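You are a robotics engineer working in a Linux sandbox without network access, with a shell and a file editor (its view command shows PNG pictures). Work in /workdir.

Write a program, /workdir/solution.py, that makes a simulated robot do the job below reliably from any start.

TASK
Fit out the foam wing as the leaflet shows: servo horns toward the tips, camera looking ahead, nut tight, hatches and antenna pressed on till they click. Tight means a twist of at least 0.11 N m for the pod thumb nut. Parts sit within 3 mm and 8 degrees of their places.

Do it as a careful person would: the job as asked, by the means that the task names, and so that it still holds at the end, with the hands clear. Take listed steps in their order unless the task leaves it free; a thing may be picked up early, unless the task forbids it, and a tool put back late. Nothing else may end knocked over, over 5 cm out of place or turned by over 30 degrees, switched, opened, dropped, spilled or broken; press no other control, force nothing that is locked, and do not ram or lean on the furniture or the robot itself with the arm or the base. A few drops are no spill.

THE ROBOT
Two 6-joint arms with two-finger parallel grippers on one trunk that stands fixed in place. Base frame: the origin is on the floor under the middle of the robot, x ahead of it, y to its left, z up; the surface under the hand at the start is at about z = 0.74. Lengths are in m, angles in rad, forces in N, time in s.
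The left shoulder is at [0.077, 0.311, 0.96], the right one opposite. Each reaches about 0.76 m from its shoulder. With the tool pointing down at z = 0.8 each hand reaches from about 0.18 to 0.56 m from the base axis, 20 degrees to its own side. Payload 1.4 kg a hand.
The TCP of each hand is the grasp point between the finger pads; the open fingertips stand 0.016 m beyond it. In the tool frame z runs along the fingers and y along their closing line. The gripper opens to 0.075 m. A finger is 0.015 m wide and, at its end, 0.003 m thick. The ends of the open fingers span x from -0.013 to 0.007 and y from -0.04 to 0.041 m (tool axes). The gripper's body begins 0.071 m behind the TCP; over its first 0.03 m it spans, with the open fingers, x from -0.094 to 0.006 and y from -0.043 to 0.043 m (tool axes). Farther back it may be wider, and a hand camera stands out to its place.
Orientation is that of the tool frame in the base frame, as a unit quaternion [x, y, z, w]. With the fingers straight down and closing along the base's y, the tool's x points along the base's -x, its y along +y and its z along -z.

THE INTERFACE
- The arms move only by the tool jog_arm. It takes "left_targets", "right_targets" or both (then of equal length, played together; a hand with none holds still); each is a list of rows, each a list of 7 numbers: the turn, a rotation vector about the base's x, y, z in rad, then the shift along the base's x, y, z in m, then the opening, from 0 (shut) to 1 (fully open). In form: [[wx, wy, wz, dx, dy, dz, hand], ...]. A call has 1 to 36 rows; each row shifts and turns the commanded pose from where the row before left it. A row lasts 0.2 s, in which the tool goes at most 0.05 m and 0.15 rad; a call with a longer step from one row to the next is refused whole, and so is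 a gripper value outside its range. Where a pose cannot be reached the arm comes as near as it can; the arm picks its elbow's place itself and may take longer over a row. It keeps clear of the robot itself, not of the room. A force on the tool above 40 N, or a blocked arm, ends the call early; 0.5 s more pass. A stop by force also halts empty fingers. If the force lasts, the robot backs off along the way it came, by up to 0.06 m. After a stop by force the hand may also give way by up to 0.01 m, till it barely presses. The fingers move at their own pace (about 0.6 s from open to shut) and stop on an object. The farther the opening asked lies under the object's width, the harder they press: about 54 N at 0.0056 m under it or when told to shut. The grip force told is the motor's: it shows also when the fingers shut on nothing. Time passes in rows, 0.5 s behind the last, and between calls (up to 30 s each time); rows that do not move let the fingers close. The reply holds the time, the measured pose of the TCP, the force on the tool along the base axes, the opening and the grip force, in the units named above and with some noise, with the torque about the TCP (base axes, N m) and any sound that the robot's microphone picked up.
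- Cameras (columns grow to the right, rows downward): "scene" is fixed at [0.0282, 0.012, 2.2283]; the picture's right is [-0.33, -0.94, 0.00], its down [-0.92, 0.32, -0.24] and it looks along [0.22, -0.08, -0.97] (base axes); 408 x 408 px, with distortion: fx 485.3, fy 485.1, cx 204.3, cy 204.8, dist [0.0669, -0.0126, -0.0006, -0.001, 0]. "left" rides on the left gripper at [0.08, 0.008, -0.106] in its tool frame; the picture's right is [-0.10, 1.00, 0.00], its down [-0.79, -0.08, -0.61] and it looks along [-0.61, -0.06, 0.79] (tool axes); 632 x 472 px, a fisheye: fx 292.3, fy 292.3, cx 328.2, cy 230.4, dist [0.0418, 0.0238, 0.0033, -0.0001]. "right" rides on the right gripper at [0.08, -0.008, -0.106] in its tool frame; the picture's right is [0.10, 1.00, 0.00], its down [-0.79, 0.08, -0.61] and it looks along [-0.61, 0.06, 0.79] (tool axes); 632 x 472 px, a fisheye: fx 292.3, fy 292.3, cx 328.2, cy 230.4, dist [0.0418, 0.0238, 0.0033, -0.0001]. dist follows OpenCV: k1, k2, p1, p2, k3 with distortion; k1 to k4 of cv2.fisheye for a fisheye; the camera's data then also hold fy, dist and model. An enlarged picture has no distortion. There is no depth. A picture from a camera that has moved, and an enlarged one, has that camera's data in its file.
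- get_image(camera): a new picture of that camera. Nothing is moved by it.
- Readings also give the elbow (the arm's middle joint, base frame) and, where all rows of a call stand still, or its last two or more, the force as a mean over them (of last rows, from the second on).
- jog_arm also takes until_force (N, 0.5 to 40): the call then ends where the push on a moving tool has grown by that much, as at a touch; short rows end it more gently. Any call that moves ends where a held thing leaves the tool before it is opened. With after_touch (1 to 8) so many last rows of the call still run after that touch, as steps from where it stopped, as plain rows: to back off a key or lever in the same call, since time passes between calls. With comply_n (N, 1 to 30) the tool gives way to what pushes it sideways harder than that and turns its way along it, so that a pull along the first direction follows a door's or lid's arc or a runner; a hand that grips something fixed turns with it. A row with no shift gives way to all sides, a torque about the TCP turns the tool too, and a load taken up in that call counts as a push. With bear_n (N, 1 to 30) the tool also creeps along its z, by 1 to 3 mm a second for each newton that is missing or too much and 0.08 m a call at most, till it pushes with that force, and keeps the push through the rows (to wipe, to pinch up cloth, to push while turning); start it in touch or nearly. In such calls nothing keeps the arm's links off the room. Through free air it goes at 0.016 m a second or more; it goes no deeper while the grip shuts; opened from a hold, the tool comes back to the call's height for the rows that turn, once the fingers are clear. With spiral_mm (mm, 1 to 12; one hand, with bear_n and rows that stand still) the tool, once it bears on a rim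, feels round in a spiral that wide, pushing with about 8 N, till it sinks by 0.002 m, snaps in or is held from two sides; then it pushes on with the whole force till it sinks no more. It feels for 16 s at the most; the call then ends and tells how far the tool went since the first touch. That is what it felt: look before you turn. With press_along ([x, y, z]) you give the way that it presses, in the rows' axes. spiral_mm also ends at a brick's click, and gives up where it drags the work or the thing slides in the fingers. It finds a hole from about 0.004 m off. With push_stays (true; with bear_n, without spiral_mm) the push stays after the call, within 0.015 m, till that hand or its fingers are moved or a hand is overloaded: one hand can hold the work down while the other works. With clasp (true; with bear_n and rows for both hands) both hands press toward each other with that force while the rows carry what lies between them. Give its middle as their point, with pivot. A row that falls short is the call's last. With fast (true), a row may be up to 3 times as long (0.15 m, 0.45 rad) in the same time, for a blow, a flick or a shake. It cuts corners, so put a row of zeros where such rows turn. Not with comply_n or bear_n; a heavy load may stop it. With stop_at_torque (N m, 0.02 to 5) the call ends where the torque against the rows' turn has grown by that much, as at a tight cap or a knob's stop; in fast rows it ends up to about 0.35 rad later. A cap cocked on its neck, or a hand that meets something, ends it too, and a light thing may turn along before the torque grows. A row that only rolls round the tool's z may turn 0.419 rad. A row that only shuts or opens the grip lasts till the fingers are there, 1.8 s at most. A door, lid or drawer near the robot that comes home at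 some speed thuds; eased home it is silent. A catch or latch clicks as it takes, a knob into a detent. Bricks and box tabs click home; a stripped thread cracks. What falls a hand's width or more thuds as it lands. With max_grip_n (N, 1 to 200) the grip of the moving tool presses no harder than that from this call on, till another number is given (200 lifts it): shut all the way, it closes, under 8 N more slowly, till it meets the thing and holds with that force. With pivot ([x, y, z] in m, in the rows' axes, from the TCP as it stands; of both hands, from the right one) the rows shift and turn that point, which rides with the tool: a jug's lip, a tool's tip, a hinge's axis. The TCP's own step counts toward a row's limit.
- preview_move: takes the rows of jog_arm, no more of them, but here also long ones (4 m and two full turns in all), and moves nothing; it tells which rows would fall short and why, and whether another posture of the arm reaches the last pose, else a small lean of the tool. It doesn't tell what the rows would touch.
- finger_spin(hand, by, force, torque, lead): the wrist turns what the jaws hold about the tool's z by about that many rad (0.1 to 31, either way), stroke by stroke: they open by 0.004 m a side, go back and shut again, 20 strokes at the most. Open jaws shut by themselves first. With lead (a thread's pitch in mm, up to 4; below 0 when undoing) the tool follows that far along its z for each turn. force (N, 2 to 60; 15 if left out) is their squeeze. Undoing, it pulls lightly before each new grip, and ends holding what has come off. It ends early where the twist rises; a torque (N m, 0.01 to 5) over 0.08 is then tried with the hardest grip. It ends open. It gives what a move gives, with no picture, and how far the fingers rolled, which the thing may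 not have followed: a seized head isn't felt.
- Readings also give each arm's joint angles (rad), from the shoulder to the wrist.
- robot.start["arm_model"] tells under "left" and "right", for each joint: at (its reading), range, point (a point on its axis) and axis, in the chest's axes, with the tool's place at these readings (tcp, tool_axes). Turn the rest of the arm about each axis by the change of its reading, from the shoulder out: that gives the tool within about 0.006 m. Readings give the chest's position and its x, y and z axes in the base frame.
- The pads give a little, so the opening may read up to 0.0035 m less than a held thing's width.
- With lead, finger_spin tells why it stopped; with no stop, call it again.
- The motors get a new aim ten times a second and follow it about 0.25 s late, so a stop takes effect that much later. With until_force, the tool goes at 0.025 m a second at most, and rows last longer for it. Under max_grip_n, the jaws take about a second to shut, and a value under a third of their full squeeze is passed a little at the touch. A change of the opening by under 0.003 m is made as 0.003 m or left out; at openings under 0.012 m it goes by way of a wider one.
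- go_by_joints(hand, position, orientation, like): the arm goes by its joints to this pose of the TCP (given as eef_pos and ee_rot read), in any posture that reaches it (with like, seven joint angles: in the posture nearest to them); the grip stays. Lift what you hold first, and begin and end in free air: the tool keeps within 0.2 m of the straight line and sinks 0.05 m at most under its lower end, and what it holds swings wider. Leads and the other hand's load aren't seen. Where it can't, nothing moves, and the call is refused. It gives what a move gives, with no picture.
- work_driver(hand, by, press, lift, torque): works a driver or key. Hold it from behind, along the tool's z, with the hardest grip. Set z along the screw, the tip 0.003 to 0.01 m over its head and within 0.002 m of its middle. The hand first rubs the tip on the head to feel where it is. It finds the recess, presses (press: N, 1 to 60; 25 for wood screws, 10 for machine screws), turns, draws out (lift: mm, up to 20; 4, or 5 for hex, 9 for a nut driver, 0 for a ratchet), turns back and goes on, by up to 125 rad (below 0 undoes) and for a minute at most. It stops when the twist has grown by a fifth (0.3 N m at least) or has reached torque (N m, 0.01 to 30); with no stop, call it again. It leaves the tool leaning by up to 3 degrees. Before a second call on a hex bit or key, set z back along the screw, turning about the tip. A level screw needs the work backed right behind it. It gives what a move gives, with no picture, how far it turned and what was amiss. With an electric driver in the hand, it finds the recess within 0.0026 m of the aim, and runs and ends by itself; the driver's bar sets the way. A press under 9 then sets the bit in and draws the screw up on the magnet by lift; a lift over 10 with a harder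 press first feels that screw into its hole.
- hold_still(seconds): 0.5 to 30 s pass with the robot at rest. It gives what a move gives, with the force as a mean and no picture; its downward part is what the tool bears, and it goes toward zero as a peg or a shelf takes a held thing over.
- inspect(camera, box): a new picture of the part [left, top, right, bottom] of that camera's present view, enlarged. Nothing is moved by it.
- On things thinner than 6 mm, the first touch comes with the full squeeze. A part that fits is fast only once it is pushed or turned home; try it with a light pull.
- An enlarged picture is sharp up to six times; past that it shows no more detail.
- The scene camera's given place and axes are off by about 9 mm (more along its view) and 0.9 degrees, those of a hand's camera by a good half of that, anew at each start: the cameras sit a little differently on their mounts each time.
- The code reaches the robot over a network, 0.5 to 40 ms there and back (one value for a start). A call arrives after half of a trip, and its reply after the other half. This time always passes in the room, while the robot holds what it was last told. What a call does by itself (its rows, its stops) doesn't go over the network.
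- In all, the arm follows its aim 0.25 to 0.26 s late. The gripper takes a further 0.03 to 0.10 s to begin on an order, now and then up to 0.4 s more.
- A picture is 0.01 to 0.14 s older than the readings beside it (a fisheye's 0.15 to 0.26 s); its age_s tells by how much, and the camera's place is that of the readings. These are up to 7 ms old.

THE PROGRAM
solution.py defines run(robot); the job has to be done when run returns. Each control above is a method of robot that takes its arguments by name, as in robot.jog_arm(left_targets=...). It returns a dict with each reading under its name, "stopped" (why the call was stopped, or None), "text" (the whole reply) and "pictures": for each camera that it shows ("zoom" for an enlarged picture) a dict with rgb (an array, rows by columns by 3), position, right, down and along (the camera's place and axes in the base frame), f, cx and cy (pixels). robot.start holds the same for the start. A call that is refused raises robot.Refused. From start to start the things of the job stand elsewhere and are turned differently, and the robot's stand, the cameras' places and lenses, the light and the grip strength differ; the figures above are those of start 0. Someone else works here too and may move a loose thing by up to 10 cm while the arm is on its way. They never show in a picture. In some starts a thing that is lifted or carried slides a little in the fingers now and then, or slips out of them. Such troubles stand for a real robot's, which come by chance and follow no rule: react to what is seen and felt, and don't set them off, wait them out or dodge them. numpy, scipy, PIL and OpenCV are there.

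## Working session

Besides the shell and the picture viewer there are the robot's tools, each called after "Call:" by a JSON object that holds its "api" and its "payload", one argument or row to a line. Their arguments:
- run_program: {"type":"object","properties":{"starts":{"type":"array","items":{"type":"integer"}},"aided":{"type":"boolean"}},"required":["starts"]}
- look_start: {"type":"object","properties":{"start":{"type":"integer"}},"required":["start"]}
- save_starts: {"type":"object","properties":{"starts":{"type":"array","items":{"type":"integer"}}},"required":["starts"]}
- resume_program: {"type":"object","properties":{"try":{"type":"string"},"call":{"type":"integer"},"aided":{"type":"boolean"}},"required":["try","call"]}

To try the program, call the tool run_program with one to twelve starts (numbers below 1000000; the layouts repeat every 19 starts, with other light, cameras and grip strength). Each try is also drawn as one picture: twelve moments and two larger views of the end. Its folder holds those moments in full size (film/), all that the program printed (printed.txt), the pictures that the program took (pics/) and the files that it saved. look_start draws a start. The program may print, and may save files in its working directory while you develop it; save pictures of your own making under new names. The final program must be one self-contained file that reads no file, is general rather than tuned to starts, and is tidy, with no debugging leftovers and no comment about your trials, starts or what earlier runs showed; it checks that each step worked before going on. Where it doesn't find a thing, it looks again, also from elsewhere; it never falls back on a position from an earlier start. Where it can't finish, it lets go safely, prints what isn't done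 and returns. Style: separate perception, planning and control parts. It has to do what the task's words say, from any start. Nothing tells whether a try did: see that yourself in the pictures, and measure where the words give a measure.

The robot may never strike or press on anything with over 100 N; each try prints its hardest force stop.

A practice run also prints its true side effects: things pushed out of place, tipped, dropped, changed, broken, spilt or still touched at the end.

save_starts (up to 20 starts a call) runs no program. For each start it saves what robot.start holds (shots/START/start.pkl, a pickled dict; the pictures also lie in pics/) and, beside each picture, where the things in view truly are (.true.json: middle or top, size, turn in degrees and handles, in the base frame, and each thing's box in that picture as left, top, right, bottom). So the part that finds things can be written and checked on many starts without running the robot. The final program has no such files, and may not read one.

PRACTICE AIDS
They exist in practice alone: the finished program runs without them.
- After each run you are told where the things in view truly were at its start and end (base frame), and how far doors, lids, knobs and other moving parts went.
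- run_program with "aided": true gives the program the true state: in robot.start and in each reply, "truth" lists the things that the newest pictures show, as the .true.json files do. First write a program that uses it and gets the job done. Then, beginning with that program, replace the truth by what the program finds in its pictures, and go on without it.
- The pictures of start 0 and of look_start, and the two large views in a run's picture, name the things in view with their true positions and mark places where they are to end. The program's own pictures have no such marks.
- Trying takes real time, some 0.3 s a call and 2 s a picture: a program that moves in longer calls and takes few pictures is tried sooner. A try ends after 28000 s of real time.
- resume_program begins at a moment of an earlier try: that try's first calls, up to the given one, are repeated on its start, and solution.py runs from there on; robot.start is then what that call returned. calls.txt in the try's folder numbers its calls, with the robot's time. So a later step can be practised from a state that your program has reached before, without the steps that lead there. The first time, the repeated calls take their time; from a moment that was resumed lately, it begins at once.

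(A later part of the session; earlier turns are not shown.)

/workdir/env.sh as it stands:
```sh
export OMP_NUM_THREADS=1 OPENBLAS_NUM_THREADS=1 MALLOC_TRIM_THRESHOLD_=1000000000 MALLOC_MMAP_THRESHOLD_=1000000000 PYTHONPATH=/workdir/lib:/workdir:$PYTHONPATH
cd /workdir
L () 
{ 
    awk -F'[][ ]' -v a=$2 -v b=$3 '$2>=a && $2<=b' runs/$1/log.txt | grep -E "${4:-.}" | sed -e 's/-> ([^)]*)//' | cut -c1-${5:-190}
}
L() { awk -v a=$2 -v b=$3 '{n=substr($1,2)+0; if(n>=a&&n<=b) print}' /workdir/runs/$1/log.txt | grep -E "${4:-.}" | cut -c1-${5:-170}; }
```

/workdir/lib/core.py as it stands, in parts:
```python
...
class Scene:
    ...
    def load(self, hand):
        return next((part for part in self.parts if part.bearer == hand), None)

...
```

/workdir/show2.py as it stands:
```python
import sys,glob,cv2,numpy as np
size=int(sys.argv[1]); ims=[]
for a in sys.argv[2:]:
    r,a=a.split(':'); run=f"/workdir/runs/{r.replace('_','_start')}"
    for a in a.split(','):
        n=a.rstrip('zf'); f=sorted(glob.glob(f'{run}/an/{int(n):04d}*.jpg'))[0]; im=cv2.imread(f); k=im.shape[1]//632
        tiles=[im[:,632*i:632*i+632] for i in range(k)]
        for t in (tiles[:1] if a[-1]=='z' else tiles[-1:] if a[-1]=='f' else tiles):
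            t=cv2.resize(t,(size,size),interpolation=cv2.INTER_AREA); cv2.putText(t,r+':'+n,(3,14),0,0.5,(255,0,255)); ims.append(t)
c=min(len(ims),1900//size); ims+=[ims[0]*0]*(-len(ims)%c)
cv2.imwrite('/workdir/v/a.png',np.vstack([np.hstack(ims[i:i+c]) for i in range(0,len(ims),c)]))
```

```bash
cd /workdir; cat src/g_scene.py
```

```text
# ======================================================================================
# Perception: what is known of the scene
# ======================================================================================


@dataclass(eq=False)
class Part:
    name: str                   # of its kind
    bearer: str = None          # a hand, or the wing or tray that it lies on or near; None while it is not found
    frame: np.ndarray = None    # its pose in the bearer's frame
    score: float = 0.0          # how well it has been seen where it is
    seat: Seat = None           # where it has been put in
    lost_at: np.ndarray = None  # where it was last known to be
    taken_from: np.ndarray = None   # where it lay before it was picked up
    gripped: np.ndarray = None      # its pose in the tool's frame when it was picked up
    blank: list = field(default_factory=list)       # the directions of its faces that showed no lettering
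    oriented: bool = False      # whether it is known which face has the lettering
    clicked: bool = False       # whether it was heard to click home
    in_doubt: bool = False      # whether it seems to have slipped in the fingers
    askew: bool = False         # whether it has to be taken out of its seat again

    @property
    def kind(self):
        return KINDS[self.name]

    @property
    def lies(self):
        return self.bearer is not None and self.bearer not in HANDS


def camera_pose(shot):
    left, _, right = np.linalg.svd(np.array([shot["right"], shot["down"], shot["along"]], float).T)
    return pose(np.array(shot["position"]) * 1000, left @ right)


def tool_pose(reply, hand):
    return pose(np.array(reply[f"{hand}_eef_pos"]) * 1000, Rotation.from_quat(reply[f"{hand}_ee_rot"]).as_matrix())


PADS = shift(0, 0, TIP - 4)                     # where the fingers pinch a part
IN_PLANE = np.array([1, 0, 1, 0, 1, 0])         # the ways in which a part can slip between them
SLIPS = [np.array([x, 0, z, 0, angle * DEG, 0]) for x, z in ((0, 0), (0, 5), (-5, 0), (5, 0))
         for angle in (0, -12, 12, -25, 25, -40, 40)]


def slipped(frame, slip):
    return PADS @ from_step(slip) @ inv(PADS) @ frame


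def slip_between(frame, other):
    """The slip that takes a held part nearest to another pose in the tool's frame."""
    return as_step(inv(PADS) @ other @ inv(frame) @ PADS) * IN_PLANE


def held_doubt(frame, slide, swing):
    """The covariance of a held part's pose, to which the pads leave little freedom across them."""
    carry = adjoint(inv(frame) @ PADS)
    return carry @ spread((slide, 0.6, slide), (0.6, swing, 0.6)) @ carry.T


def nearest_symmetry(kind, frame, other):
    """The turn of a part in one pose that brings it nearest to another pose."""
    return min(kind.symmetries, key=lambda symmetry: gap(frame @ symmetry, other)[1])


def misfit(kind, seat, frame):
    """How a part with this pose in the wing lies off its seat, as a step in the wing's axes."""
    home = seat.frame @ nearest_symmetry(kind, seat.frame, frame)
    foot = np.r_[0, 0, 0 if frame[2, 2] > 0 else kind.shape.high[2]]
    return np.r_[apply(frame, foot) - apply(home, foot), rotvec(frame @ inv(home))]


def standing_out(part, points):
    """How far some points of a part in a seat lie over their places."""
    home = part.seat.frame @ nearest_symmetry(part.kind, part.seat.frame, part.frame)
    return (apply(part.frame, points) - apply(home, points))[:, 2]


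def ways_to_sit(kind, seat, home):
    """The (pose, covariance) in which a part may be found in its seat, and then stuck on the way there."""
    low, high = kind.shape.low, kind.shape.high
    if seat.fit == "thread":
        yield from ((shift(0, 0, height) @ home, spread((0.2, 0.2, 3), 0.3)) for height in (0.5, 4))
        return
    yield home, resting_doubt(kind, home, 0.6, 1, 2, 2)
    stuck = [shift(0, 0, share * seat.rim) @ home for share in (0.5, 1)]
    for foot, axis in (((low[0], 0, 0), -Y), ((high[0], 0, 0), Y), ((0, low[1], 0), X), ((0, high[1], 0), -X)):
        angles = np.minimum(np.array([1, 0.5]) * seat.rim / np.abs(np.cross(axis, Z) @ (high - low)), 0.5)
        stuck += [home @ shift(*foot) @ turn(axis, angle) @ shift(*-np.array(foot)) for angle in angles]
    yield from ((frame, resting_doubt(kind, frame, 1.5, 2, 2, 4)) for frame in stuck)


class Scene:
    """Where the wing, the trays, the leaflet and the parts are."""

    def __init__(self, calibration, nominal_mounts):
        self.calibration, self.nominal_mounts = calibration, nominal_mounts
        self.parts = [Part(seat.kind) for seat in SEATS]
        self.balance = {}
        self.leaflet = None
        self.wing_seen = False      # whether the latest view bore out the wing's place

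    @property
    def wing(self):
        return self.calibration.place("wing")

    def where(self, part):
        return self.calibration.place(part.bearer) @ part.frame

    def lay(self, part, frame):
        """Notes that a part lies in this pose."""
        middle = apply(frame, part.kind.shape.middle)
        on_wing = self.floor(middle) > TABLE + TRAY_FLOOR or not self.trays()
        part.bearer = "wing" if on_wing else min(self.trays(), key=lambda pair: gap(pair[1], frame)[0])[0].name
        part.frame = inv(self.calibration.place(part.bearer)) @ frame

    def lose(self, part, point):
        part.bearer, part.seat, part.score, part.lost_at = None, None, 0.0, point

    def load(self, hand):
        return next((part for part in self.parts if part.bearer == hand), None)

    def occupant(self, seat):
        return next((part for part in self.parts if part.seat is seat), None)

    def lying(self, *left_out):
        """The (shape, pose) of the parts that lie about or sit in the wing."""
        return [(part.kind.shape, self.where(part)) for part in self.parts if part.lies and part not in left_out]

    def trays(self):
        return [(tray, self.calibration.place(tray.name)) for tray in TRAYS.values() if tray.name in self.calibration.known]

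    def furniture(self):
        """The (shape, pose) of all that is not a part."""
        things = [(SHELF, np.eye(4))] + [(tray.body, frame) for tray, frame in self.trays()]
        things += [(WING_BODY, self.wing)] if "wing" in self.calibration.known else []
        return things + ([(LEAFLET, self.leaflet)] if self.leaflet is not None else [])

    def floor(self, point):
        """The height of what a part near this point would lie on."""
        for _, frame in self.trays():
            if np.all(np.abs(apply(inv(frame), point)[:2]) < TRAY.high[:2]):
                return TABLE + TRAY_FLOOR
        above = apply(inv(self.wing), (*point[:2], TABLE + 100))
        return TABLE + 100 - min(WING_BODY.entries(above, -Z[None]).min(), 100)

    def blockers(self, point, radius, *left_out):
        return [(shape, frame, 1) for shape, frame in self.lying(*left_out)
                if np.linalg.norm(apply(frame, shape.middle) - point) < radius + shape.extent]

    def observe(self, hand, shots, opening, others):
        """Makes a view of a hand's pictures and corrects the calibration by the wing and the trays in it.
        `others` are the (shape, pose) of the other arm."""
        read = camera_pose(shots[-1]) @ inv(self.nominal_mounts[hand])
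        self.calibration.travel(hand, read)
        camera = self.calibration.camera(hand, read)
        blockers = [(fingers(round(opening)), inv(self.calibration.mounts[hand]), 1)]
        blockers += [(shape, inv(camera) @ frame, 3) for shape, frame in others if (inv(camera) @ frame)[2, 3] > 60]
        view = View([Picture(shot, self.balance.get(hand, (1, 1, 1))) for shot in shots], camera, blockers, hand, read)
        if part := self.load(hand):
            self.follow_load(view, part)
        self.wing_seen = "wing" in self.calibration.known and self.register(view, "wing", WING)
        for tray, frame in self.trays():
            if np.linalg.norm((frame - view.camera)[:2, 3]) < 270:      # from farther off, its rim is too fine
                self.register(view, tray.name, TRAY)
        return view

    def register(self, view, name, shape):
        """Fits the wing or a tray about where it is thought to be; tells whether it is there."""
        frame = self.calibration.place(name)
        doubt = 4 * self.calibration.doubt(view.hand, view.read, frame, name) + spread(1, 0.3)
        error = math.sqrt(np.trace(doubt[:3, :3]) + np.trace(doubt[3:, 3:]) * 100 ** 2)
        blockers = self.blockers(frame[:3, 3], shape.extent)
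        fit = view.fit(shape, frame, doubt, [reach for reach in (12, 6) if reach < 1.5 * error] + [3, 1.5, 1], blockers)
        for offset in ((0, 0, 0), (14, 0, 0), (-14, 0, 0), (0, 14, 0), (0, -14, 0), (0, 0, 12), (0, 0, -12)):
            if fit.seen > 200 and fit.support < 0.64:
                wider = doubt + spread((8, 8, 3), (0.5, 0.5, 3))
                other = view.fit(shape, frame @ shift(*offset), wider, (12, 6, 3, 1.5, 1), blockers, frame)
                fit = other if other.seen > 200 and other.support > fit.support + 0.05 else fit
        if fit.seen < 120 or fit.support < 0.6:
            return False
        self.calibration.learn(view.hand, view.read, name, inv(view.camera) @ fit.frame, fit.information)
        view.camera = self.calibration.camera(view.hand, view.read)
        return True

    def find_anew(self, view, name, side=0):
        """Searches a view for the wing, or for a tray on one side of it, without regard to where it was."""
        shape = WING if name == "wing" else TRAY
        frame, _ = search_wing(view) if name == "wing" else search_tray(view, self.wing, side)
        fit = view.fit(shape, frame, spread(20, 5), (18, 12, 6, 3, 1.5), self.blockers(frame[:3, 3], shape.extent))
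        if fit.seen < 500 or fit.support < 0.6:
            return False
        if name not in self.calibration.known:
            self.calibration.put(name, fit.frame)
        self.calibration.learn(view.hand, view.read, name, inv(view.camera) @ fit.frame, fit.information)
        view.camera = self.calibration.camera(view.hand, view.read)
        self.wing_seen |= name == "wing"
        return True

    def follow_load(self, view, part):
        """Measures how a hand holds its part."""
        mount = self.calibration.mount(view.hand)
        blockers = view.blockers + [(WING_BODY, inv(view.camera) @ self.wing, -1)]

        def fit_from(slip, slide, swing, reaches):
            guess = slipped(part.gripped, slip_between(part.gripped, part.frame) + slip)
            return fit_shape(view.pictures, part.kind.shape, inv(mount) @ guess, held_doubt(guess, slide, swing), reaches, blockers)

        def merit(fit):
            slip = slip_between(part.frame, mount @ fit.frame)
            return fit.support - 0.01 * np.linalg.norm(slip[:3]) - 0.002 * abs(slip[4]) / DEG

        fit = fit_from(np.zeros(6), *((0.4, 0.7) if part.kind.thin else (1.5, 3)), (2.5, 1.2, 0.7))
        if fit.support < part.score - 0.06 and not part.kind.thin:
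            others = [fit_from(slip, 3, 8, (4, 2.5, 1.2, 0.7)) for slip in SLIPS]
            other = max((other for other in others if other.seen > 0.7 * fit.seen), key=merit, default=fit)
            part.in_doubt |= fit.support < 0.4 or merit(other) > merit(fit) + 0.02
            fit = other if merit(other) > merit(fit) + 0.02 else fit
        part.score = fit.support
        if fit.support > 0.4:
            part.frame = mount @ fit.frame
        view.blockers.append((part.kind.shape, inv(mount) @ part.frame, 1.5))

    def watch_load(self, view, part, tool):
        """Measures from the side how far a part in the other hand has slipped; tells whether it showed."""
        view = View(view.pictures, view.camera, [entry for entry in view.blockers if entry[0] is not part.kind.shape])
        blockers = self.blockers(tool[:3, 3], 120) + [(WING_BODY, self.wing, -1)]
        best = Fit(None, None)
        for guess in [part.frame] + [slipped(part.gripped, slip) for slip in SLIPS]:
            fit = view.fit(part.kind.shape, tool @ guess, held_doubt(guess, 3, 6), (5, 3, 1.5, 0.8), blockers)
            best = fit if fit.support > best.support + 0.03 else best
            if best.support > 0.75:
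                break
        if best.support < 0.5:
            return False
        part.frame = slipped(part.frame, slip_between(part.frame, inv(tool) @ best.frame))
        part.in_doubt, part.score = False, 0.0
        return True

    def locate(self, view, part, slack=16):
        """Finds a lying part anew near where it is thought to be; tells whether it is there."""
        kind, before = part.kind, self.where(part)
        point = apply(before, kind.spot)
        rest = view.behind(self.lying(part, *[other for other in self.parts if not other.seat]))
        score, frame = settle_on_edges(rest, kind, grounded(kind, before, self.floor(point), view.camera[:3, 3]))
        if score < max(CERTAIN, part.score - 0.03) or not part.oriented:
            other = identify(rest, kind, point, self.floor(point), slack, thorough=True)
            score, frame = other if other[0] > score + 0.02 else (score, frame)
        if score < LIKELY:
            return False
        self.take_in(part, score, frame)
        self.read_lettering(view, part)
        return True

    def review(self, view, part):
        """Corrects the poses of the loose parts around a part."""
        for other in self.parts:
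            if other.lies and other is not part and not other.seat and gap(self.where(other), self.where(part))[0] < 130:
                frame, seen = self.where(other), view.behind(self.lying(other))
                if seen.colours(apply(frame, other.kind.shape.corners)[None])[1].mean() > 0.7:
                    score, frame = settle_on_edges(seen, other.kind, frame)
                    if score > SURE:
                        self.lay(other, frame)

    def take_in(self, part, score, frame):
        """Notes a part's pose.  Of the poses that look alike, it keeps the one that it has had, if any."""
        kind = part.kind
        alike = [frame @ a @ b for a in kind.lookalikes for b in kind.symmetries] if part.lies else []
        same = [other for other in alike if max(gap(other, self.where(part)) * np.array([1, 60])) < 15]
        if same:
            frame = min(same, key=lambda other: gap(other, self.where(part))[1])
        else:
            part.blank, part.oriented = [], False
        part.score = score
        self.lay(part, frame)

    def read_lettering(self, view, part):
        """Tells from a close view which of the poses that look alike is the true one, as far as it shows."""
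        if part.oriented or not part.kind.lettering:
            part.oriented = True
            return
        frames = [self.where(part) @ other for other in part.kind.lookalikes]
        view = view.behind(self.lying(part))
        contrasts = [lettering_contrast(view, part.kind, frame) for frame in frames]
        part.blank += [frame[:3, 2] for frame, contrast in zip(frames, contrasts) if contrast is not None and contrast < PRINT]
        printed = [frame for frame, contrast in zip(frames, contrasts) if contrast is not None and contrast >= PRINT]
        left = printed or [frame for frame in frames if all(frame[:3, 2] @ other < 0.8 for other in part.blank)] or frames[:1]
        self.lay(part, max(left, key=lambda frame: frame[2, 2]))
        part.oriented = len(left) == 1

    def check_seat(self, view, part):
        """Measures how a part lies at its seat; tells whether it is there."""
        kind, seat = part.kind, part.seat
        home = self.wing @ seat.frame @ nearest_symmetry(kind, seat.frame, part.frame)
        blockers, best, lead = self.blockers(home[:3, 3], 80, part) + [(WING_BODY, self.wing, -1.0)], None, 0.0
        for number, (guess, doubt) in enumerate(ways_to_sit(kind, seat, home)):
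            fit = view.fit(kind.shape, guess, doubt, (2.5, 1.5, 0.8), blockers)
            if fit.support > lead and fit.seen > 20:
                best, lead = fit, fit.support + (0.03 if number else 0.1)
            if lead > 0.9:
                break
        if best is None or best.support < 0.4 or colour_score(view, kind, best.frame) < 0.1:
            return False
        part.frame, part.score = inv(self.wing) @ best.frame, best.support
        return True

    def search(self, view, parts, around):
        """Looks for parts in a view: in the trays' holders first, then wherever their colours show,
        beginning near the point `around`."""
        for tray, place in self.trays():
            for name, frame in tray.holders:
                part = min((part for part in parts if part.name == name), key=lambda part: part.score, default=None)
                if part and all(gap(other, place @ frame)[0] > 12 for _, other in self.lying()):
                    score, found = settle_on_edges(view, part.kind, place @ frame, self.blockers(place[:3, 3], 200))
                    if gap(found, place @ frame)[0] < 6 and score + 0.15 > max(LIKELY, part.score):
                        self.take_in(part, score + 0.15, found)
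        grid = table_grid(TABLE + 14, 2.0)
        features, shown = top_view(view, TABLE + 14, 2.0)
        shown &= table_outline((features, shown))
        favour = 1 / (1 + (np.linalg.norm(grid[..., :2] - around[:2], axis=-1) / 220) ** 4)
        for part in sorted(parts, key=lambda part: part.kind.colour in ("black", "white", "gold")):
            if part.score > SURE:
                continue
            rest = view.behind(self.lying(part, *[other for other in self.parts if other.score < SURE and not other.seat])
                               + ([(LEAFLET, self.leaflet)] if self.leaflet is not None else []))
            lookalikes = rest.behind(self.lookalikes(part.kind.colour))
            top = features, shown & lookalikes.unblocked(apply(inv(view.camera), grid))
            for spot in colour_spots(top, 2.0, part.kind, favour, 4):
                point = np.r_[spot, TABLE + 14]
                score, frame = identify(rest, part.kind, point, self.floor(point), max(9, 0.2 * part.kind.spot_size[2]))
                if score > max(LIKELY, part.score):
                    self.take_in(part, score, frame)
                if part.score > SURE:
                    break

    def lookalikes(self, colour):
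        """The (shape, pose) of the furniture that shows this colour itself."""
        labels = [(TRAY_LABEL, frame) for _, frame in self.trays()] if colour == "white" else []
        return labels + ([(WING_BODY, self.wing)] if colour in ("white", "black", "orange") else [])
```

```bash
cd /workdir; source env.sh; cat lib/devrun.py; L 028_start4 57 80 . 200 | head -70
```

```text
"""development wrapper: logging, annotated pictures, checkpoints"""
import core, os, traceback, glob, resource
from cal import *
from core import Rig, Arm, Job
T0=time.time(); ST=dict(calls=0,t=0,n=0,rig=None,verbose=True)
def log(*a):
    with open('log.txt','a') as f: print(f"[{ST['calls']} {ST['t']:.0f}s]",*a,file=f)
def guarded(fn):
    def run(robot):
        try: fn(robot)
        except Exception: log(traceback.format_exc()); print('CRASH',traceback.format_exc()[-300:])
    return run
def f6(s): return '('+' '.join(f'{x:.1f}' for x in s[:3])+' | '+' '.join(f'{x/DEG:.1f}' for x in s[3:])+')'
def f3(s): return '('+' '.join(f'{x:.1f}' for x in s)+')'
def wrap_method(cls,name):
    def deco(fn):
        orig=getattr(cls,name); setattr(cls,name,lambda self,*a,**k:fn(orig,self,*a,**k))
    return deco
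@wrap_method(Rig,'call')
def _(orig,rig,control,**k):
    if time.time()-T0>ST.get('cap',3600): raise SystemError('time cap')
    ST['calls']+=1; r=orig(rig,control,**k)
    if 't' in r: ST['t']=r['t']
    if 'truth' in r: ST['truth']=r['truth']
    if control not in('get_image','inspect'):
        h=k.get('hand') or ('left' if 'left_targets' in k else 'right'); a=rig.arms[h]; rows=np.array(k.get(h+'_targets',[[0]*7]))
        extra=[l for l in r['text'].split('\n') if not l.startswith(('left_','right_','t:','chest','truth')) and 'joints allow' not in l]
        log(h[0].upper(),control[:6] if control!='jog_arm' else f'{len(rows)}r',f3(rows[:,3:6].sum(0)*1000),'->',f3(a.tool[:3,3]),'F',f3(a.force),f'w{a.width:.1f}','Tz %.2f'%r[h+'_wrist_torque'][2] if 'stop_at_torque' in k else '',rel(h),{x:y for x,y in k.items() if 'targets' not in x} or '',' '.join(extra)[:400])
    return r
def snapshot(view,scene,tag='',extra=[]):
    items=[(WING,scene.wing)]*('wing' in scene.calibration.known)+[(TRAY,f) for _,f in scene.trays()]+scene.lying()+extra
    items=[(s,inv(view.camera)@f) for s,f in items]; p=scene.load(view.hand); ims=[]
    for pic in view.pictures:
        im=draw(pic,items,1,view.blockers)
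        own=[(b[0],b[1]) for b in view.blockers]
        im=draw(pic,own[:1],1,view.blockers[1:],im=im); im=draw(pic,own[1:],1,view.blockers[:1],im=im)
        ims.append(np.pad(im,((0,632-im.shape[0]),(0,632-im.shape[1]),(0,0))) if im.shape[0]<632 else im[:632,:632])
    os.makedirs('an',exist_ok=True); cv2.imwrite(f"an/{ST['calls']:04d}{tag}.jpg",np.hstack(ims)[...,::-1],[cv2.IMWRITE_JPEG_QUALITY,88])
@wrap_method(Scene,'observe')
def _(orig,scene,hand,shots,opening,others):
    p=scene.load(hand); before=p and p.frame; C=scene.calibration; read=camera_pose(shots[-1])@inv(scene.nominal_mounts[hand]); rel0=inv(scene.wing)@C.tool(hand,read)
    os.makedirs('obs',exist_ok=True); pickle.dump((scene,hand,[{k:v for k,v in s.items() if k!='rgb'}|{'rgb':cv2.imencode('.jpg',s['rgb'][...,::-1],[1,97])[1]} for s in shots],opening,others),open(f"obs/{ST['calls']:04d}.pkl",'wb'))
    v=orig(scene,hand,shots,opening,others); rel1=inv(scene.wing)@C.tool(hand,read); ST['view']=v
    log('look',hand[0].upper(),'wing' if scene.wing_seen else 'NO WING',f6(np.r_[rel1[:3,3]-rel0[:3,3],rotvec(rel1@inv(rel0))]),*(['load %.2f'%p.score,f6(as_step(p.frame@inv(before))),rel(hand),true_rel(p.name,ST['seat'].frame[:3,3]) if rel(hand) else ''] if p else []))
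    snapshot(v,scene); return v
@wrap_method(Scene,'locate')
def _(orig,scene,view,part,*a,**k):
    b=scene.where(part); t=time.time(); ok=orig(scene,view,part,*a,**k); log('locate %.1fs'%(time.time()-t),part.name,ok,'%.2f'%part.score,f6(as_step(inv(b)@scene.where(part))),'up %.2f'%scene.where(part)[2,2],'oriented',part.oriented)
    snapshot(view,scene); return ok
_lc=core.lettering_contrast
def lc(view,kind,frame):
    c=_lc(view,kind,frame)
    if c is not None: log('lettering',kind.colour,'up %.1f'%frame[2,2],'%.3f'%c)
    return c
core.lettering_contrast=lc
@wrap_method(Scene,'check_seat')
def _(orig,scene,view,part):
    r=orig(scene,view,part); log('SEAT',part.seat.name,r,'out %.1f'%standing_out(part,part.kind.shape.corners).max(),'%.2f'%part.score,f6(misfit(part.kind,part.seat,part.frame)),true_rel(part.name,part.seat.frame[:3,3])); snapshot(view,scene); return r
@wrap_method(Scene,'watch_load')
def _(orig,scene,view,part,tool):
    b=part.frame; r=orig(scene,view,part,tool); log('watch',r,f6(as_step(inv(PADS)@part.frame@inv(b)@PADS))); snapshot(view,scene,extra=[(part.kind.shape,tool@part.frame)]); return r
@wrap_method(Scene,'search')
def _(orig,scene,view,parts,*a,**k):
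    t=time.time(); orig(scene,view,parts,*a,**k); log('search %.0fs'%(time.time()-t),' '.join(f"{p.name[:5]}:{p.score:.2f}"+('*' if p.bearer and p.frame[2,2]<0.95 else '') for p in parts)); snapshot(view,scene)
def tl(h): return '%s tilt %.0f head %.0f open %.0f short %.1f'%(h.hand,np.arccos(min(-h.tool[2,2],1))/DEG,heading(h.tool@inv(DOWNWARD))/DEG,h.opening,h.short)
@wrap_method(Planner,'plan')
def _(orig,pl,part,seat,*a,**k):
    t=time.time(); c=orig(pl,part,seat,*a,**k)
    log('plan %.1fs'%(time.time()-t),seat.name,c.seat.name if c.seat else 'table','%.1f'%c.cost,*([tl(c.take),'>',tl(c.leave),'tip',f3(apply(c.take.grasp,(0,0,TIP))),'w',c.take.width] if c.take else [])); return c
Job.note=lambda job,text:log('NOTE',text)
def rel(h):
    job=ST.get('job'); p=job and job.scene.load(h)
    if not p or not ST.get('seat'): return ''
    m=min((job.misfit(job.arms[h],p,s) for s in SEATS if s.kind==p.name),key=lambda m:np.linalg.norm(m[:3]))
    return 'rel '+f6(m) if np.linalg.norm(m[:2])<30 else ''
def checkpoint(job,tag):
    rig=job.rig; robot,rig.robot=rig.robot,None; reply=rig.reply; rig.reply={k:v for k,v in reply.items() if k!='pictures'}
    os.makedirs('cp',exist_ok=True); pickle.dump(job,open(f"cp/{ST['calls']:04d}_{tag.replace(' ','_')}.pkl",'wb')); rig.robot=robot
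    log('=====',tag,'real %.0fs cpu %.0fs mem %d'%(time.time()-T0,time.process_time(),resource.getrusage(0).ru_maxrss/1024))
@wrap_method(Job,'fit')
def _(orig,job,seat,*a,**k):
    checkpoint(job,seat.name); ST['seat']=seat; ST['job']=job; return orig(job,seat,*a,**k)
def resume(robot,path):
    job=pickle.load(open(path,'rb')); job.rig.robot=robot; ST['calls']=int(os.path.basename(path)[:4])
    if 'left_eef_pos' in robot.start: job.rig.reply=robot.start
    for p in job.scene.parts:
        if p.seat: p.seat=seat(p.seat.name)
    job.done=[seat(s.name) for s in job.done]; ST['job']=job
    return job
def seat(name): return next(s for s in SEATS if s.name==name)
def true_rel(kind,near=None):
    T=ST.get('truth')
    if not T: return ''
    w=next((t for t in T if t['name']=='foam wing'),None) or ST.get('wing_truth')
    if not w: return 'no wing'
    ST['wing_truth']=w; W=shift(w['centre'][0]*1000,w['centre'][1]*1000,740)@turn(Z,(w['yaw']+90)*DEG)
    c=[t for t in T if NAMES.get(t['name'])==kind]
    if not c: return 'not in truth'
    t=min(c,key=lambda t:np.linalg.norm(apply(inv(W),np.array(t['centre'])*1000)-(near if near is not None else 0)))
    return 'TRUE %s yaw %.0f tilt %.0f z %s'%(f3(apply(inv(W),np.array(t['centre'])*1000)+(2,0,0)),wrap(t['yaw']-w['yaw'],360),t['tilt'],[round(z*1000-740) for z in t['foot_top_z']])
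@wrap_method(Job,'hover')
def _(orig,job,arm,part,seat):
    r=orig(job,arm,part,seat)
    if seat.fit in('thread','click'): checkpoint(job,'over '+seat.name)
    return r
@wrap_method(Job,'turn_nut')
def _(orig,job,arm,stroke,heights):
    if heights[-1]<1.5: checkpoint(job,'nut %.1f'%heights[-1])
    return orig(job,arm,stroke,heights)
[57 103s] look L wing (-3.8 -2.8 -0.8 | 0.1 0.1 0.1)
[57 103s] SEAT autopilot True out 0.5 0.85 (0.5 0.3 0.3 | 0.5 0.1 -0.3) TRUE (48.0 0.2 27.0) yaw 0 tilt 0 z [19, 35]
[57 103s] ===== motor driver real 257s cpu 50s mem 245
[57 103s] plan 4.8s motor driver motor driver 2.3 right tilt 30 head 88 open 24 short 0.0 > right tilt 30 head 90 open 19 short 6.0 tip (0.0 -3.1 6.3) w 15.0
[58 112s] L 18r (-157.9 564.7 138.8) -> (267.8 505.4 963.7) F (1.4 1.1 0.7) w29.7    
[59 117s] R 21r (-49.9 703.2 -151.2) -> (237.6 202.2 816.8) F (-0.3 -0.3 -0.6) w24.5    right hand out of reach, approached as far as the arm can: row 21 (row 21: the arm would meet the robot's body; 
[61 117s] look R NO WING (-0.7 0.1 -7.2 | 0.2 0.1 0.3)
[61 117s] lettering red up 1.0 0.015
[61 117s] locate 2.4s motor driver True 0.77 (7.7 0.9 6.6 | 0.2 -90.0 0.2) up 0.00 oriented False
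[62 127s] R 20r (40.8 -697.6 152.4) -> (266.5 -506.0 957.9) F (-0.7 -0.2 0.1) w24.5    
[63 130s] L 9r (-35.1 -269.8 -128.8) -> (231.8 219.4 835.5) F (1.4 -0.5 -0.3) w29.7    
[65 130s] look L wing (-2.3 0.1 4.7 | -1.1 0.1 0.1)
[65 130s] lettering red up 1.0 0.020
[65 130s] locate 1.3s motor driver True 0.77 (1.0 -1.3 -5.2 | -0.3 -0.0 -0.0) up 0.00 oriented False
[66 136s] L 7r (4.3 1.4 -6.1) -> (234.3 223.5 834.5) F (0.9 -1.8 0.6) w29.7    
[68 136s] look L wing (0.5 -5.8 -0.7 | 0.2 -0.5 -0.2)
[68 136s] lettering red up 1.0 0.019
[68 136s] locate 1.3s motor driver True 0.74 (-0.4 0.2 20.5 | 0.0 180.0 -0.2) up 0.00 oriented False
[69 142s] L 4r (0.8 -0.6 1.7) -> (230.7 222.3 835.2) F (0.5 -1.2 -0.7) w29.7    
[71 142s] look L wing (0.6 1.6 0.1 | -0.0 0.1 0.2)
[71 142s] lettering red up 0.0 0.411
[71 142s] lettering red up 1.0 0.021
[71 142s] locate 2.3s motor driver True 0.77 (-0.1 -0.0 15.0 | 0.0 -180.0 -0.0) up 0.00 oriented True
[71 142s] plan 91.0s motor driver table inf
[72 175s] L 11r (-4.1 -10.7 -31.9) -> (226.0 209.2 806.8) F (0.9 0.2 0.7) w0.0    
[74 175s] look L wing (0.1 -0.5 -0.4 | 0.2 -0.3 -0.4)
[74 175s] locate 2.4s motor driver True 0.73 (-0.0 -0.0 0.1 | -0.4 -0.0 -0.0) up -0.00 oriented True
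[75 179s] L 6r (-1.0 2.9 -27.2) -> (227.0 213.9 778.9) F (-0.5 -0.7 -1.2) w0.0    
[76 180s] L 2r (-0.4 -1.5 -4.8) -> (226.4 213.0 774.6) F (0.6 0.0 0.3) w0.0    
[77 181s] L 1r (0.1 -0.7 -4.5) -> (226.9 212.9 770.3) F (-0.1 0.1 2.8) w0.0    
[78 182s] L 2r (-0.1 0.0 -9.0) -> (227.5 212.3 769.9) F (-0.2 5.2 21.9) w0.0    
[79 183s] L 3r (0.8 -18.7 -8.3) -> (225.6 209.2 771.4) F (-0.1 -0.6 0.6) w0.0    stops so far: 1, the hardest at 44 N stopped in row 3 (left hand): the force on the tool passed its limit at 44 N (the 
[80 184s] L 4r (0.3 -0.1 50.0) -> (225.9 210.1 817.3) F (-0.5 0.8 -0.1) w0.0    stops so far: 1, the hardest at 44 N
```

```bash
cd /workdir; source env.sh; L 028_start4 80 135 "plan|NOTE|locate|stopp|reach|search" 230 | head -50; python3 show2.py 500 028_4:61f,65f,71z,74z; grep -i "driver" shots/4/pics/000_scene.true.json | head -3; python3 -c "
import json
for t in json.load(open('shots/4/pics/000_scene.true.json')):
    if 'driver' in t['name'] or 'tray' in t['name']: print(t)
"
```

```text
[85 191s] search 1s motor:0.84
[85 191s] plan 1.4s motor driver motor driver 2.3 right tilt 30 head 88 open 24 short 0.0 > right tilt 30 head 90 open 19 short 6.0 tip (0.0 -3.1 6.3) w 15.0
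[89 202s] locate 1.4s motor driver True 0.82 (7.4 0.6 6.9 | 0.0 -90.0 0.0) up 0.00 oriented False
[93 213s] locate 2.9s motor driver True 0.77 (0.1 -0.6 -0.1 | -0.1 0.0 0.0) up 0.00 oriented False
[96 219s] locate 1.6s motor driver True 0.75 (0.3 0.6 0.2 | 0.1 0.0 0.0) up 0.00 oriented False
[99 224s] locate 1.3s motor driver True 0.77 (-0.1 -0.2 -0.1 | 0.0 0.0 -0.0) up 0.00 oriented True
[99 224s] plan 121.1s motor driver table inf
[102 258s] locate 0.1s motor driver True 0.80 (-0.1 -0.2 -0.3 | 0.1 -0.0 -0.0) up -0.00 oriented True
[113 273s] search 1s motor:0.76
[113 273s] plan 1.1s motor driver motor driver 3.3 left tilt 30 head -119 open 24 short 0.0 > left tilt 30 head -90 open 19 short 6.0 tip (0.0 -6.7 6.4) w 15.0
[116 279s] locate 2.0s motor driver True 0.79 (0.2 -0.3 0.1 | -0.0 0.0 0.1) up 1.00 oriented True
[119 286s] L 2r (-0.5 0.8 -6.9) -> (226.2 219.4 767.8) F (0.1 -0.5 0.6) w24.1    left hand out of reach, approached as far as the arm can: row 2 (row 2: the arm would meet the robot's body; short by 0.004 m and 0.0 rad) stops so f
[120 286s] L 1r (-0.4 0.6 -7.0) -> (226.2 219.4 767.7) F (0.4 0.6 -0.1) w24.1    left hand out of reach, approached as far as the arm can: row 1 (row 1: the arm would meet the robot's body; short by 0.007 m and 0.0 rad) stops so f
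[121 287s] L 1r (-0.4 0.6 -6.9) -> (226.2 219.5 767.8) F (0.4 0.0 0.9) w24.1    left hand out of reach, approached as far as the arm can: row 1 (row 1: the arm would meet the robot's body; short by 0.007 m and 0.0 rad) stops so fa
[122 288s] L 1r (-0.4 0.6 -6.9) -> (226.2 219.5 767.8) F (0.5 0.0 0.0) w24.1    left hand out of reach, approached as far as the arm can: row 1 (row 1: the arm would meet the robot's body; short by 0.007 m and 0.0 rad) stops so fa
[122 288s] NOTE the fingers did not get around the motor driver
[123 289s] plan 1.0s motor driver motor driver 3.3 left tilt 30 head -119 open 24 short 0.0 > left tilt 30 head -90 open 19 short 6.0 tip (0.0 -6.7 6.4) w 15.0
[126 291s] locate 0.1s motor driver True 0.79 (0.1 -0.1 0.1 | 0.0 -0.0 -0.1) up 1.00 oriented True
[129 296s] L 2r (-1.1 0.2 -6.7) -> (226.6 219.9 767.7) F (-0.1 0.0 0.0) w24.1    left hand out of reach, approached as far as the arm can: row 2 (row 2: the arm would meet the robot's body; short by 0.003 m and 0.0 rad) stops so f
[130 296s] L 1r (-0.9 0.2 -6.7) -> (226.6 219.9 767.7) F (0.6 0.9 1.0) w24.1    left hand out of reach, approached as far as the arm can: row 1 (row 1: the arm would meet the robot's body; short by 0.007 m and 0.017 rad) stops so 
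[131 297s] L 1r (-0.9 0.2 -6.7) -> (226.6 219.9 767.7) F (0.0 0.3 -0.2) w24.1    left hand out of reach, approached as far as the arm can: row 1 (row 1: the arm would meet the robot's body; short by 0.006 m and 0.017 rad) stops so
[132 298s] L 1r (-0.9 0.2 -6.7) -> (226.6 219.9 767.7) F (0.2 -0.4 0.5) w23.8    left hand out of reach, approached as far as the arm can: row 1 (row 1: the arm would meet the robot's body; short by 0.007 m and 0.017 rad) stops so
[132 298s] NOTE the fingers did not get around the motor driver
[133 299s] plan 0.6s motor driver motor driver 3.3 left tilt 30 head -119 open 24 short 0.0 > left tilt 30 head -90 open 19 short 6.0 tip (0.0 -6.7 6.4) w 15.0
{"time_s": 0.0, "things": [{"name": "foam wing", "centre": [0.413, -0.072, 0.758], "size": [0.44, 0.286, 0.037], "yaw": -88.0, "tilt": 0, "foot_top_z": [0.74, 0.777], "box": [120, 172, 300, 271]}, {"name": "carbon spar", "centre": [0.417, -0.386, 0.75], "size": [0.22, 0.005, 0.012], "yaw": -3.0, "tilt": 0, "foot_top_z": [0.744, 0.756], "box": [216, 160, 303, 174]}, {"name": "wing battery", "centre": [0.306, 0.32, 0.756], "size": [0.034, 0.07, 0.024], "yaw": -90.0, "tilt": 0, "foot_top_z": [0.744, 0.768], "box": [186, 330, 250, 373]}, {"name": "radio receiver", "centre": [0.287, 0.274, 0.751], "size": [0.028, 0.014, 0.015], "yaw": -71.0, "tilt": 0, "foot_top_z": [0.744, 0.759], "box": [238, 322, 250, 341]}, {"name": "autopilot module", "centre": [0.329, 0.265, 0.752], "size": [0.036, 0.026, 0.016], "yaw": -76.0, "tilt": 0, "foot_top_z": [0.744, 0.76], "box": [203, 310, 224, 335]}, {"name": "motor driver", "centre": [0.214, 0.228, 0.747], "size": [0.036, 0.015, 0.015], "yaw": 89.0, "tilt": 90, "foot_top_z": [0.74, 0.755], "box": [300, 313, 316, 338]}, {"name": "wing camera", "centre": [0.444, 0.258,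 0.757], "size": [0.023, 0.027, 0.027], "yaw": -90.0, "tilt": 0, "foot_top_z": [0.744, 0.771], "box": [122, 290, 146, 314]}, {"name": "satellite receiver", "centre": [0.386, 0.258, 0.752], "size": [0.024, 0.024, 0.017], "yaw": -90.0, "tilt": 0, "foot_top_z": [0.744, 0.761], "box": [163, 302, 186, 324]}, {"name": "video transmitter", "centre": [0.444, 0.32, 0.755], "size": [0.028, 0.028, 0.022], "yaw": -90.0, "tilt": 0, "foot_top_z": [0.744, 0.766], "box": [98, 322, 129, 347]}, {"name": "servo", "centre": [0.279, 0.198, 0.756], "size": [0.024, 0.023, 0.025], "yaw": -179.0, "tilt": 0, "foot_top_z": [0.744, 0.769], "box": [253, 291, 273, 313]}, {"name": "servo", "centre": [0.346, 0.206, 0.756], "size": [0.024, 0.023, 0.025], "yaw": -90.0, "tilt": 0, "foot_top_z": [0.744, 0.769], "box": [204, 283, 225, 307]}, {"name": "wing fin", "centre": [0.421, 0.208, 0.783], "size": [0.004, 0.074, 0.078], "yaw": -90.0, "tilt": 0, "foot_top_z": [0.744, 0.822], "box": [138, 242, 189, 298]}, {"name": "wing fin", "centre": [0.503, 0.208, 0.783], "size": [0.004, 0.074, 0.078], "yaw": -90.0, "tilt": 0, "foot_top_z": [0.744, 0.822], "box": [87, 235, 137, 290]}, {"name": "motor pod", "centre": [0.498, 0.29, 0.759], "size": [0.1, 0.066, 0.03], "yaw": -90.0, "tilt": 0, "foot_top_z": [0.744, 0.774], "box": [46, 281, 115, 328]}, {"name": "nose hatch", "centre": [0.328, -0.469, 0.753], "size": [0.054, 0.114, 0.019], "yaw": 157.0, "tilt": 0, "foot_top_z": [0.744, 0.763], "box": [279, 149, 319, 168]}, {"name": "tail hatch", "centre": [0.458, -0.45, 0.752], "size": [0.054, 0.064, 0.016], "yaw": 76.0, "tilt": 0, "foot_top_z": [0.744, 0.76], "box": [233, 151, 263, 164]}]}Traceback (most recent call last):
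  File "<string>", line 4, in <module>
    if 'driver' in t['name'] or 'tray' in t['name']: print(t)
                   ~^^^^^^^^
TypeError: string indices must be integers, not 'str'
```

View /workdir/v/a.png

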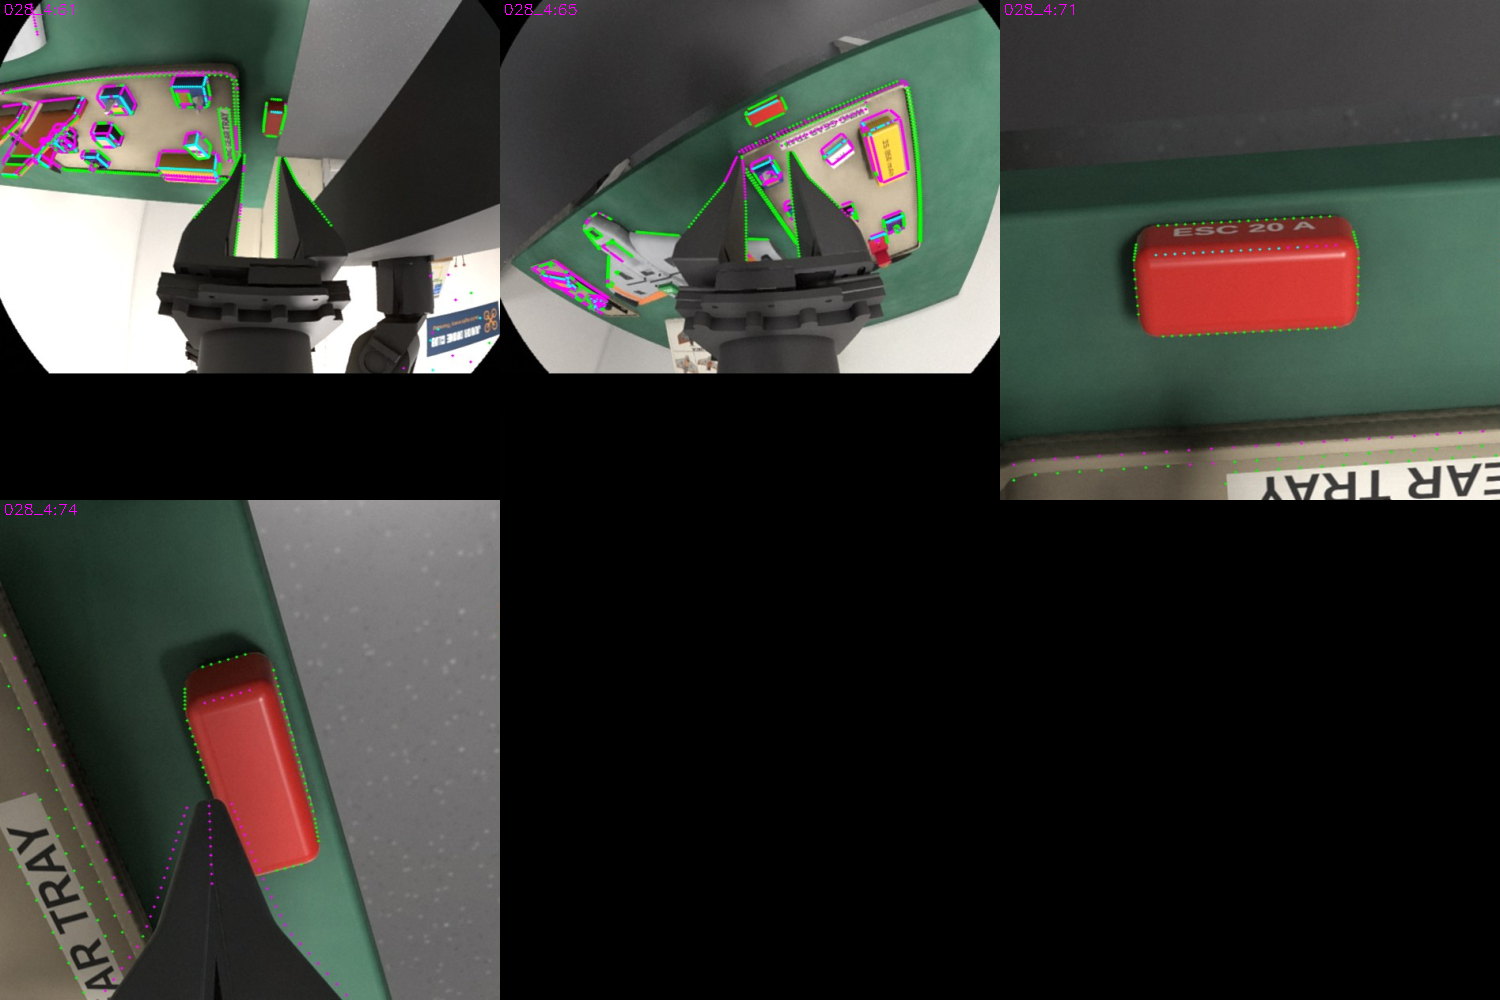

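```bash
cd /workdir; source env.sh; for d in runs/026*; do echo $d; grep -E "stop_at_torque': 0.15|SEAT nut" $d/log.txt | tail -7 | cut -c1-330; done
```

```text
runs/026_start0
[317 614s] R 13r (-0.8 5.6 0.1) -> (580.7 -164.2 790.9) F (-1.1 -1.5 0.4) w16.0 Tz 0.03  {'stop_at_torque': 0.15} 
[324 632s] R 36r (-11.2 8.3 2.9) -> (576.7 -168.5 789.3) F (-1.5 -0.5 0.5) w16.0 Tz 0.02  {'stop_at_torque': 0.15} 
[325 635s] R 13r (-0.7 5.8 0.1) -> (579.8 -163.9 789.8) F (-1.5 -0.7 0.0) w16.0 Tz 0.02  {'stop_at_torque': 0.15} 
[332 652s] R 36r (-10.6 8.5 2.9) -> (578.3 -168.8 790.3) F (0.7 0.3 -0.1) w16.0 Tz 0.01  {'stop_at_torque': 0.15} 
[333 655s] R 13r (-0.6 5.5 0.1) -> (582.0 -164.9 790.5) F (-2.5 -1.7 0.3) w16.0 Tz 0.01  {'stop_at_torque': 0.15} 
[340 672s] R 36r (-10.5 8.2 3.0) -> (578.5 -170.5 790.6) F (1.9 0.6 0.3) w16.0 Tz -0.11  {'stop_at_torque': 0.15} stopped in row 34 (right hand): the torque grew by the amount asked; the commanded pose is now the measured one
[341 673s] R 9r (-1.6 4.0 0.4) -> (577.4 -170.5 790.4) F (-1.0 0.2 1.9) w16.0 Tz 0.00  {'stop_at_torque': 0.15} stopped in row 3 (right hand): the torque grew by the amount asked; the commanded pose is now the measured one
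runs/026_start13
[281 617s] R 36r (-4.9 4.2 1.1) -> (458.8 -159.4 792.0) F (2.5 1.3 1.2) w17.1 Tz 0.01  {'stop_at_torque': 0.15} 
[282 625s] R 36r (4.8 4.2 -0.8) -> (457.8 -159.1 791.4) F (0.4 -1.6 0.3) w17.3 Tz 0.02  {'stop_at_torque': 0.15} 
[289 644s] R 36r (-5.1 6.2 1.2) -> (458.0 -160.7 791.5) F (1.8 0.2 3.3) w16.1 Tz 0.00  {'stop_at_torque': 0.15} 
[290 652s] R 36r (6.7 3.9 -0.8) -> (457.7 -158.6 791.2) F (-2.0 -1.4 3.3) w16.1 Tz 0.00  {'stop_at_torque': 0.15} 
[297 671s] R 36r (-4.5 5.6 1.2) -> (458.6 -161.1 791.1) F (0.3 1.7 3.9) w17.1 Tz 0.04  {'stop_at_torque': 0.15} 
[298 678s] R 36r (6.1 3.5 -0.7) -> (458.8 -160.1 791.2) F (0.8 0.0 -0.6) w17.1 Tz -0.03  {'stop_at_torque': 0.15} stopped in row 22 (right hand): the torque grew by the amount asked; the commanded pose is now the measured one
[299 680s] R 9r (0.4 -2.0 -0.3) -> (458.7 -160.3 791.2) F (-0.5 -0.1 -1.0) w17.1 Tz 0.01  {'stop_at_torque': 0.15} stopped in row 5 (right hand): the torque grew by the amount asked; the commanded pose is now the measured one
runs/026_start6
[335 609s] R 36r (-4.2 6.7 0.3) -> (468.4 -70.6 791.9) F (-0.3 0.2 1.0) w15.9 Tz 0.02  {'stop_at_torque': 0.15} 
[342 628s] R 36r (-6.9 -5.1 -0.1) -> (467.5 -71.7 791.0) F (1.2 0.8 0.0) w17.2 Tz 0.00  {'stop_at_torque': 0.15} 
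[343 636s] R 36r (-4.0 7.9 0.3) -> (467.4 -69.2 790.7) F (-1.1 -1.3 0.6) w17.0 Tz 0.00  {'stop_at_torque': 0.15} 
[350 654s] R 36r (-6.6 -4.9 -0.2) -> (468.4 -71.6 791.0) F (-0.6 -1.0 0.1) w15.9 Tz 0.07  {'stop_at_torque': 0.15} 
[351 662s] R 36r (-3.8 7.7 0.3) -> (468.6 -69.4 791.3) F (2.1 0.0 1.6) w15.9 Tz 0.03  {'stop_at_torque': 0.15} 
[358 681s] R 36r (-6.3 -5.4 -0.1) -> (468.4 -71.5 792.2) F (0.2 -1.2 -1.9) w17.0 Tz -0.05  {'stop_at_torque': 0.15} stopped in row 35 (right hand): the torque grew by the amount asked; the commanded pose is now the measured one
[359 682s] R 9r (-2.2 -0.8 0.0) -> (468.0 -71.9 792.3) F (0.2 0.2 1.2) w17.0 Tz 0.05  {'stop_at_torque': 0.15} stopped in row 3 (right hand): the torque grew by the amount asked; the commanded pose is now the measured one
```

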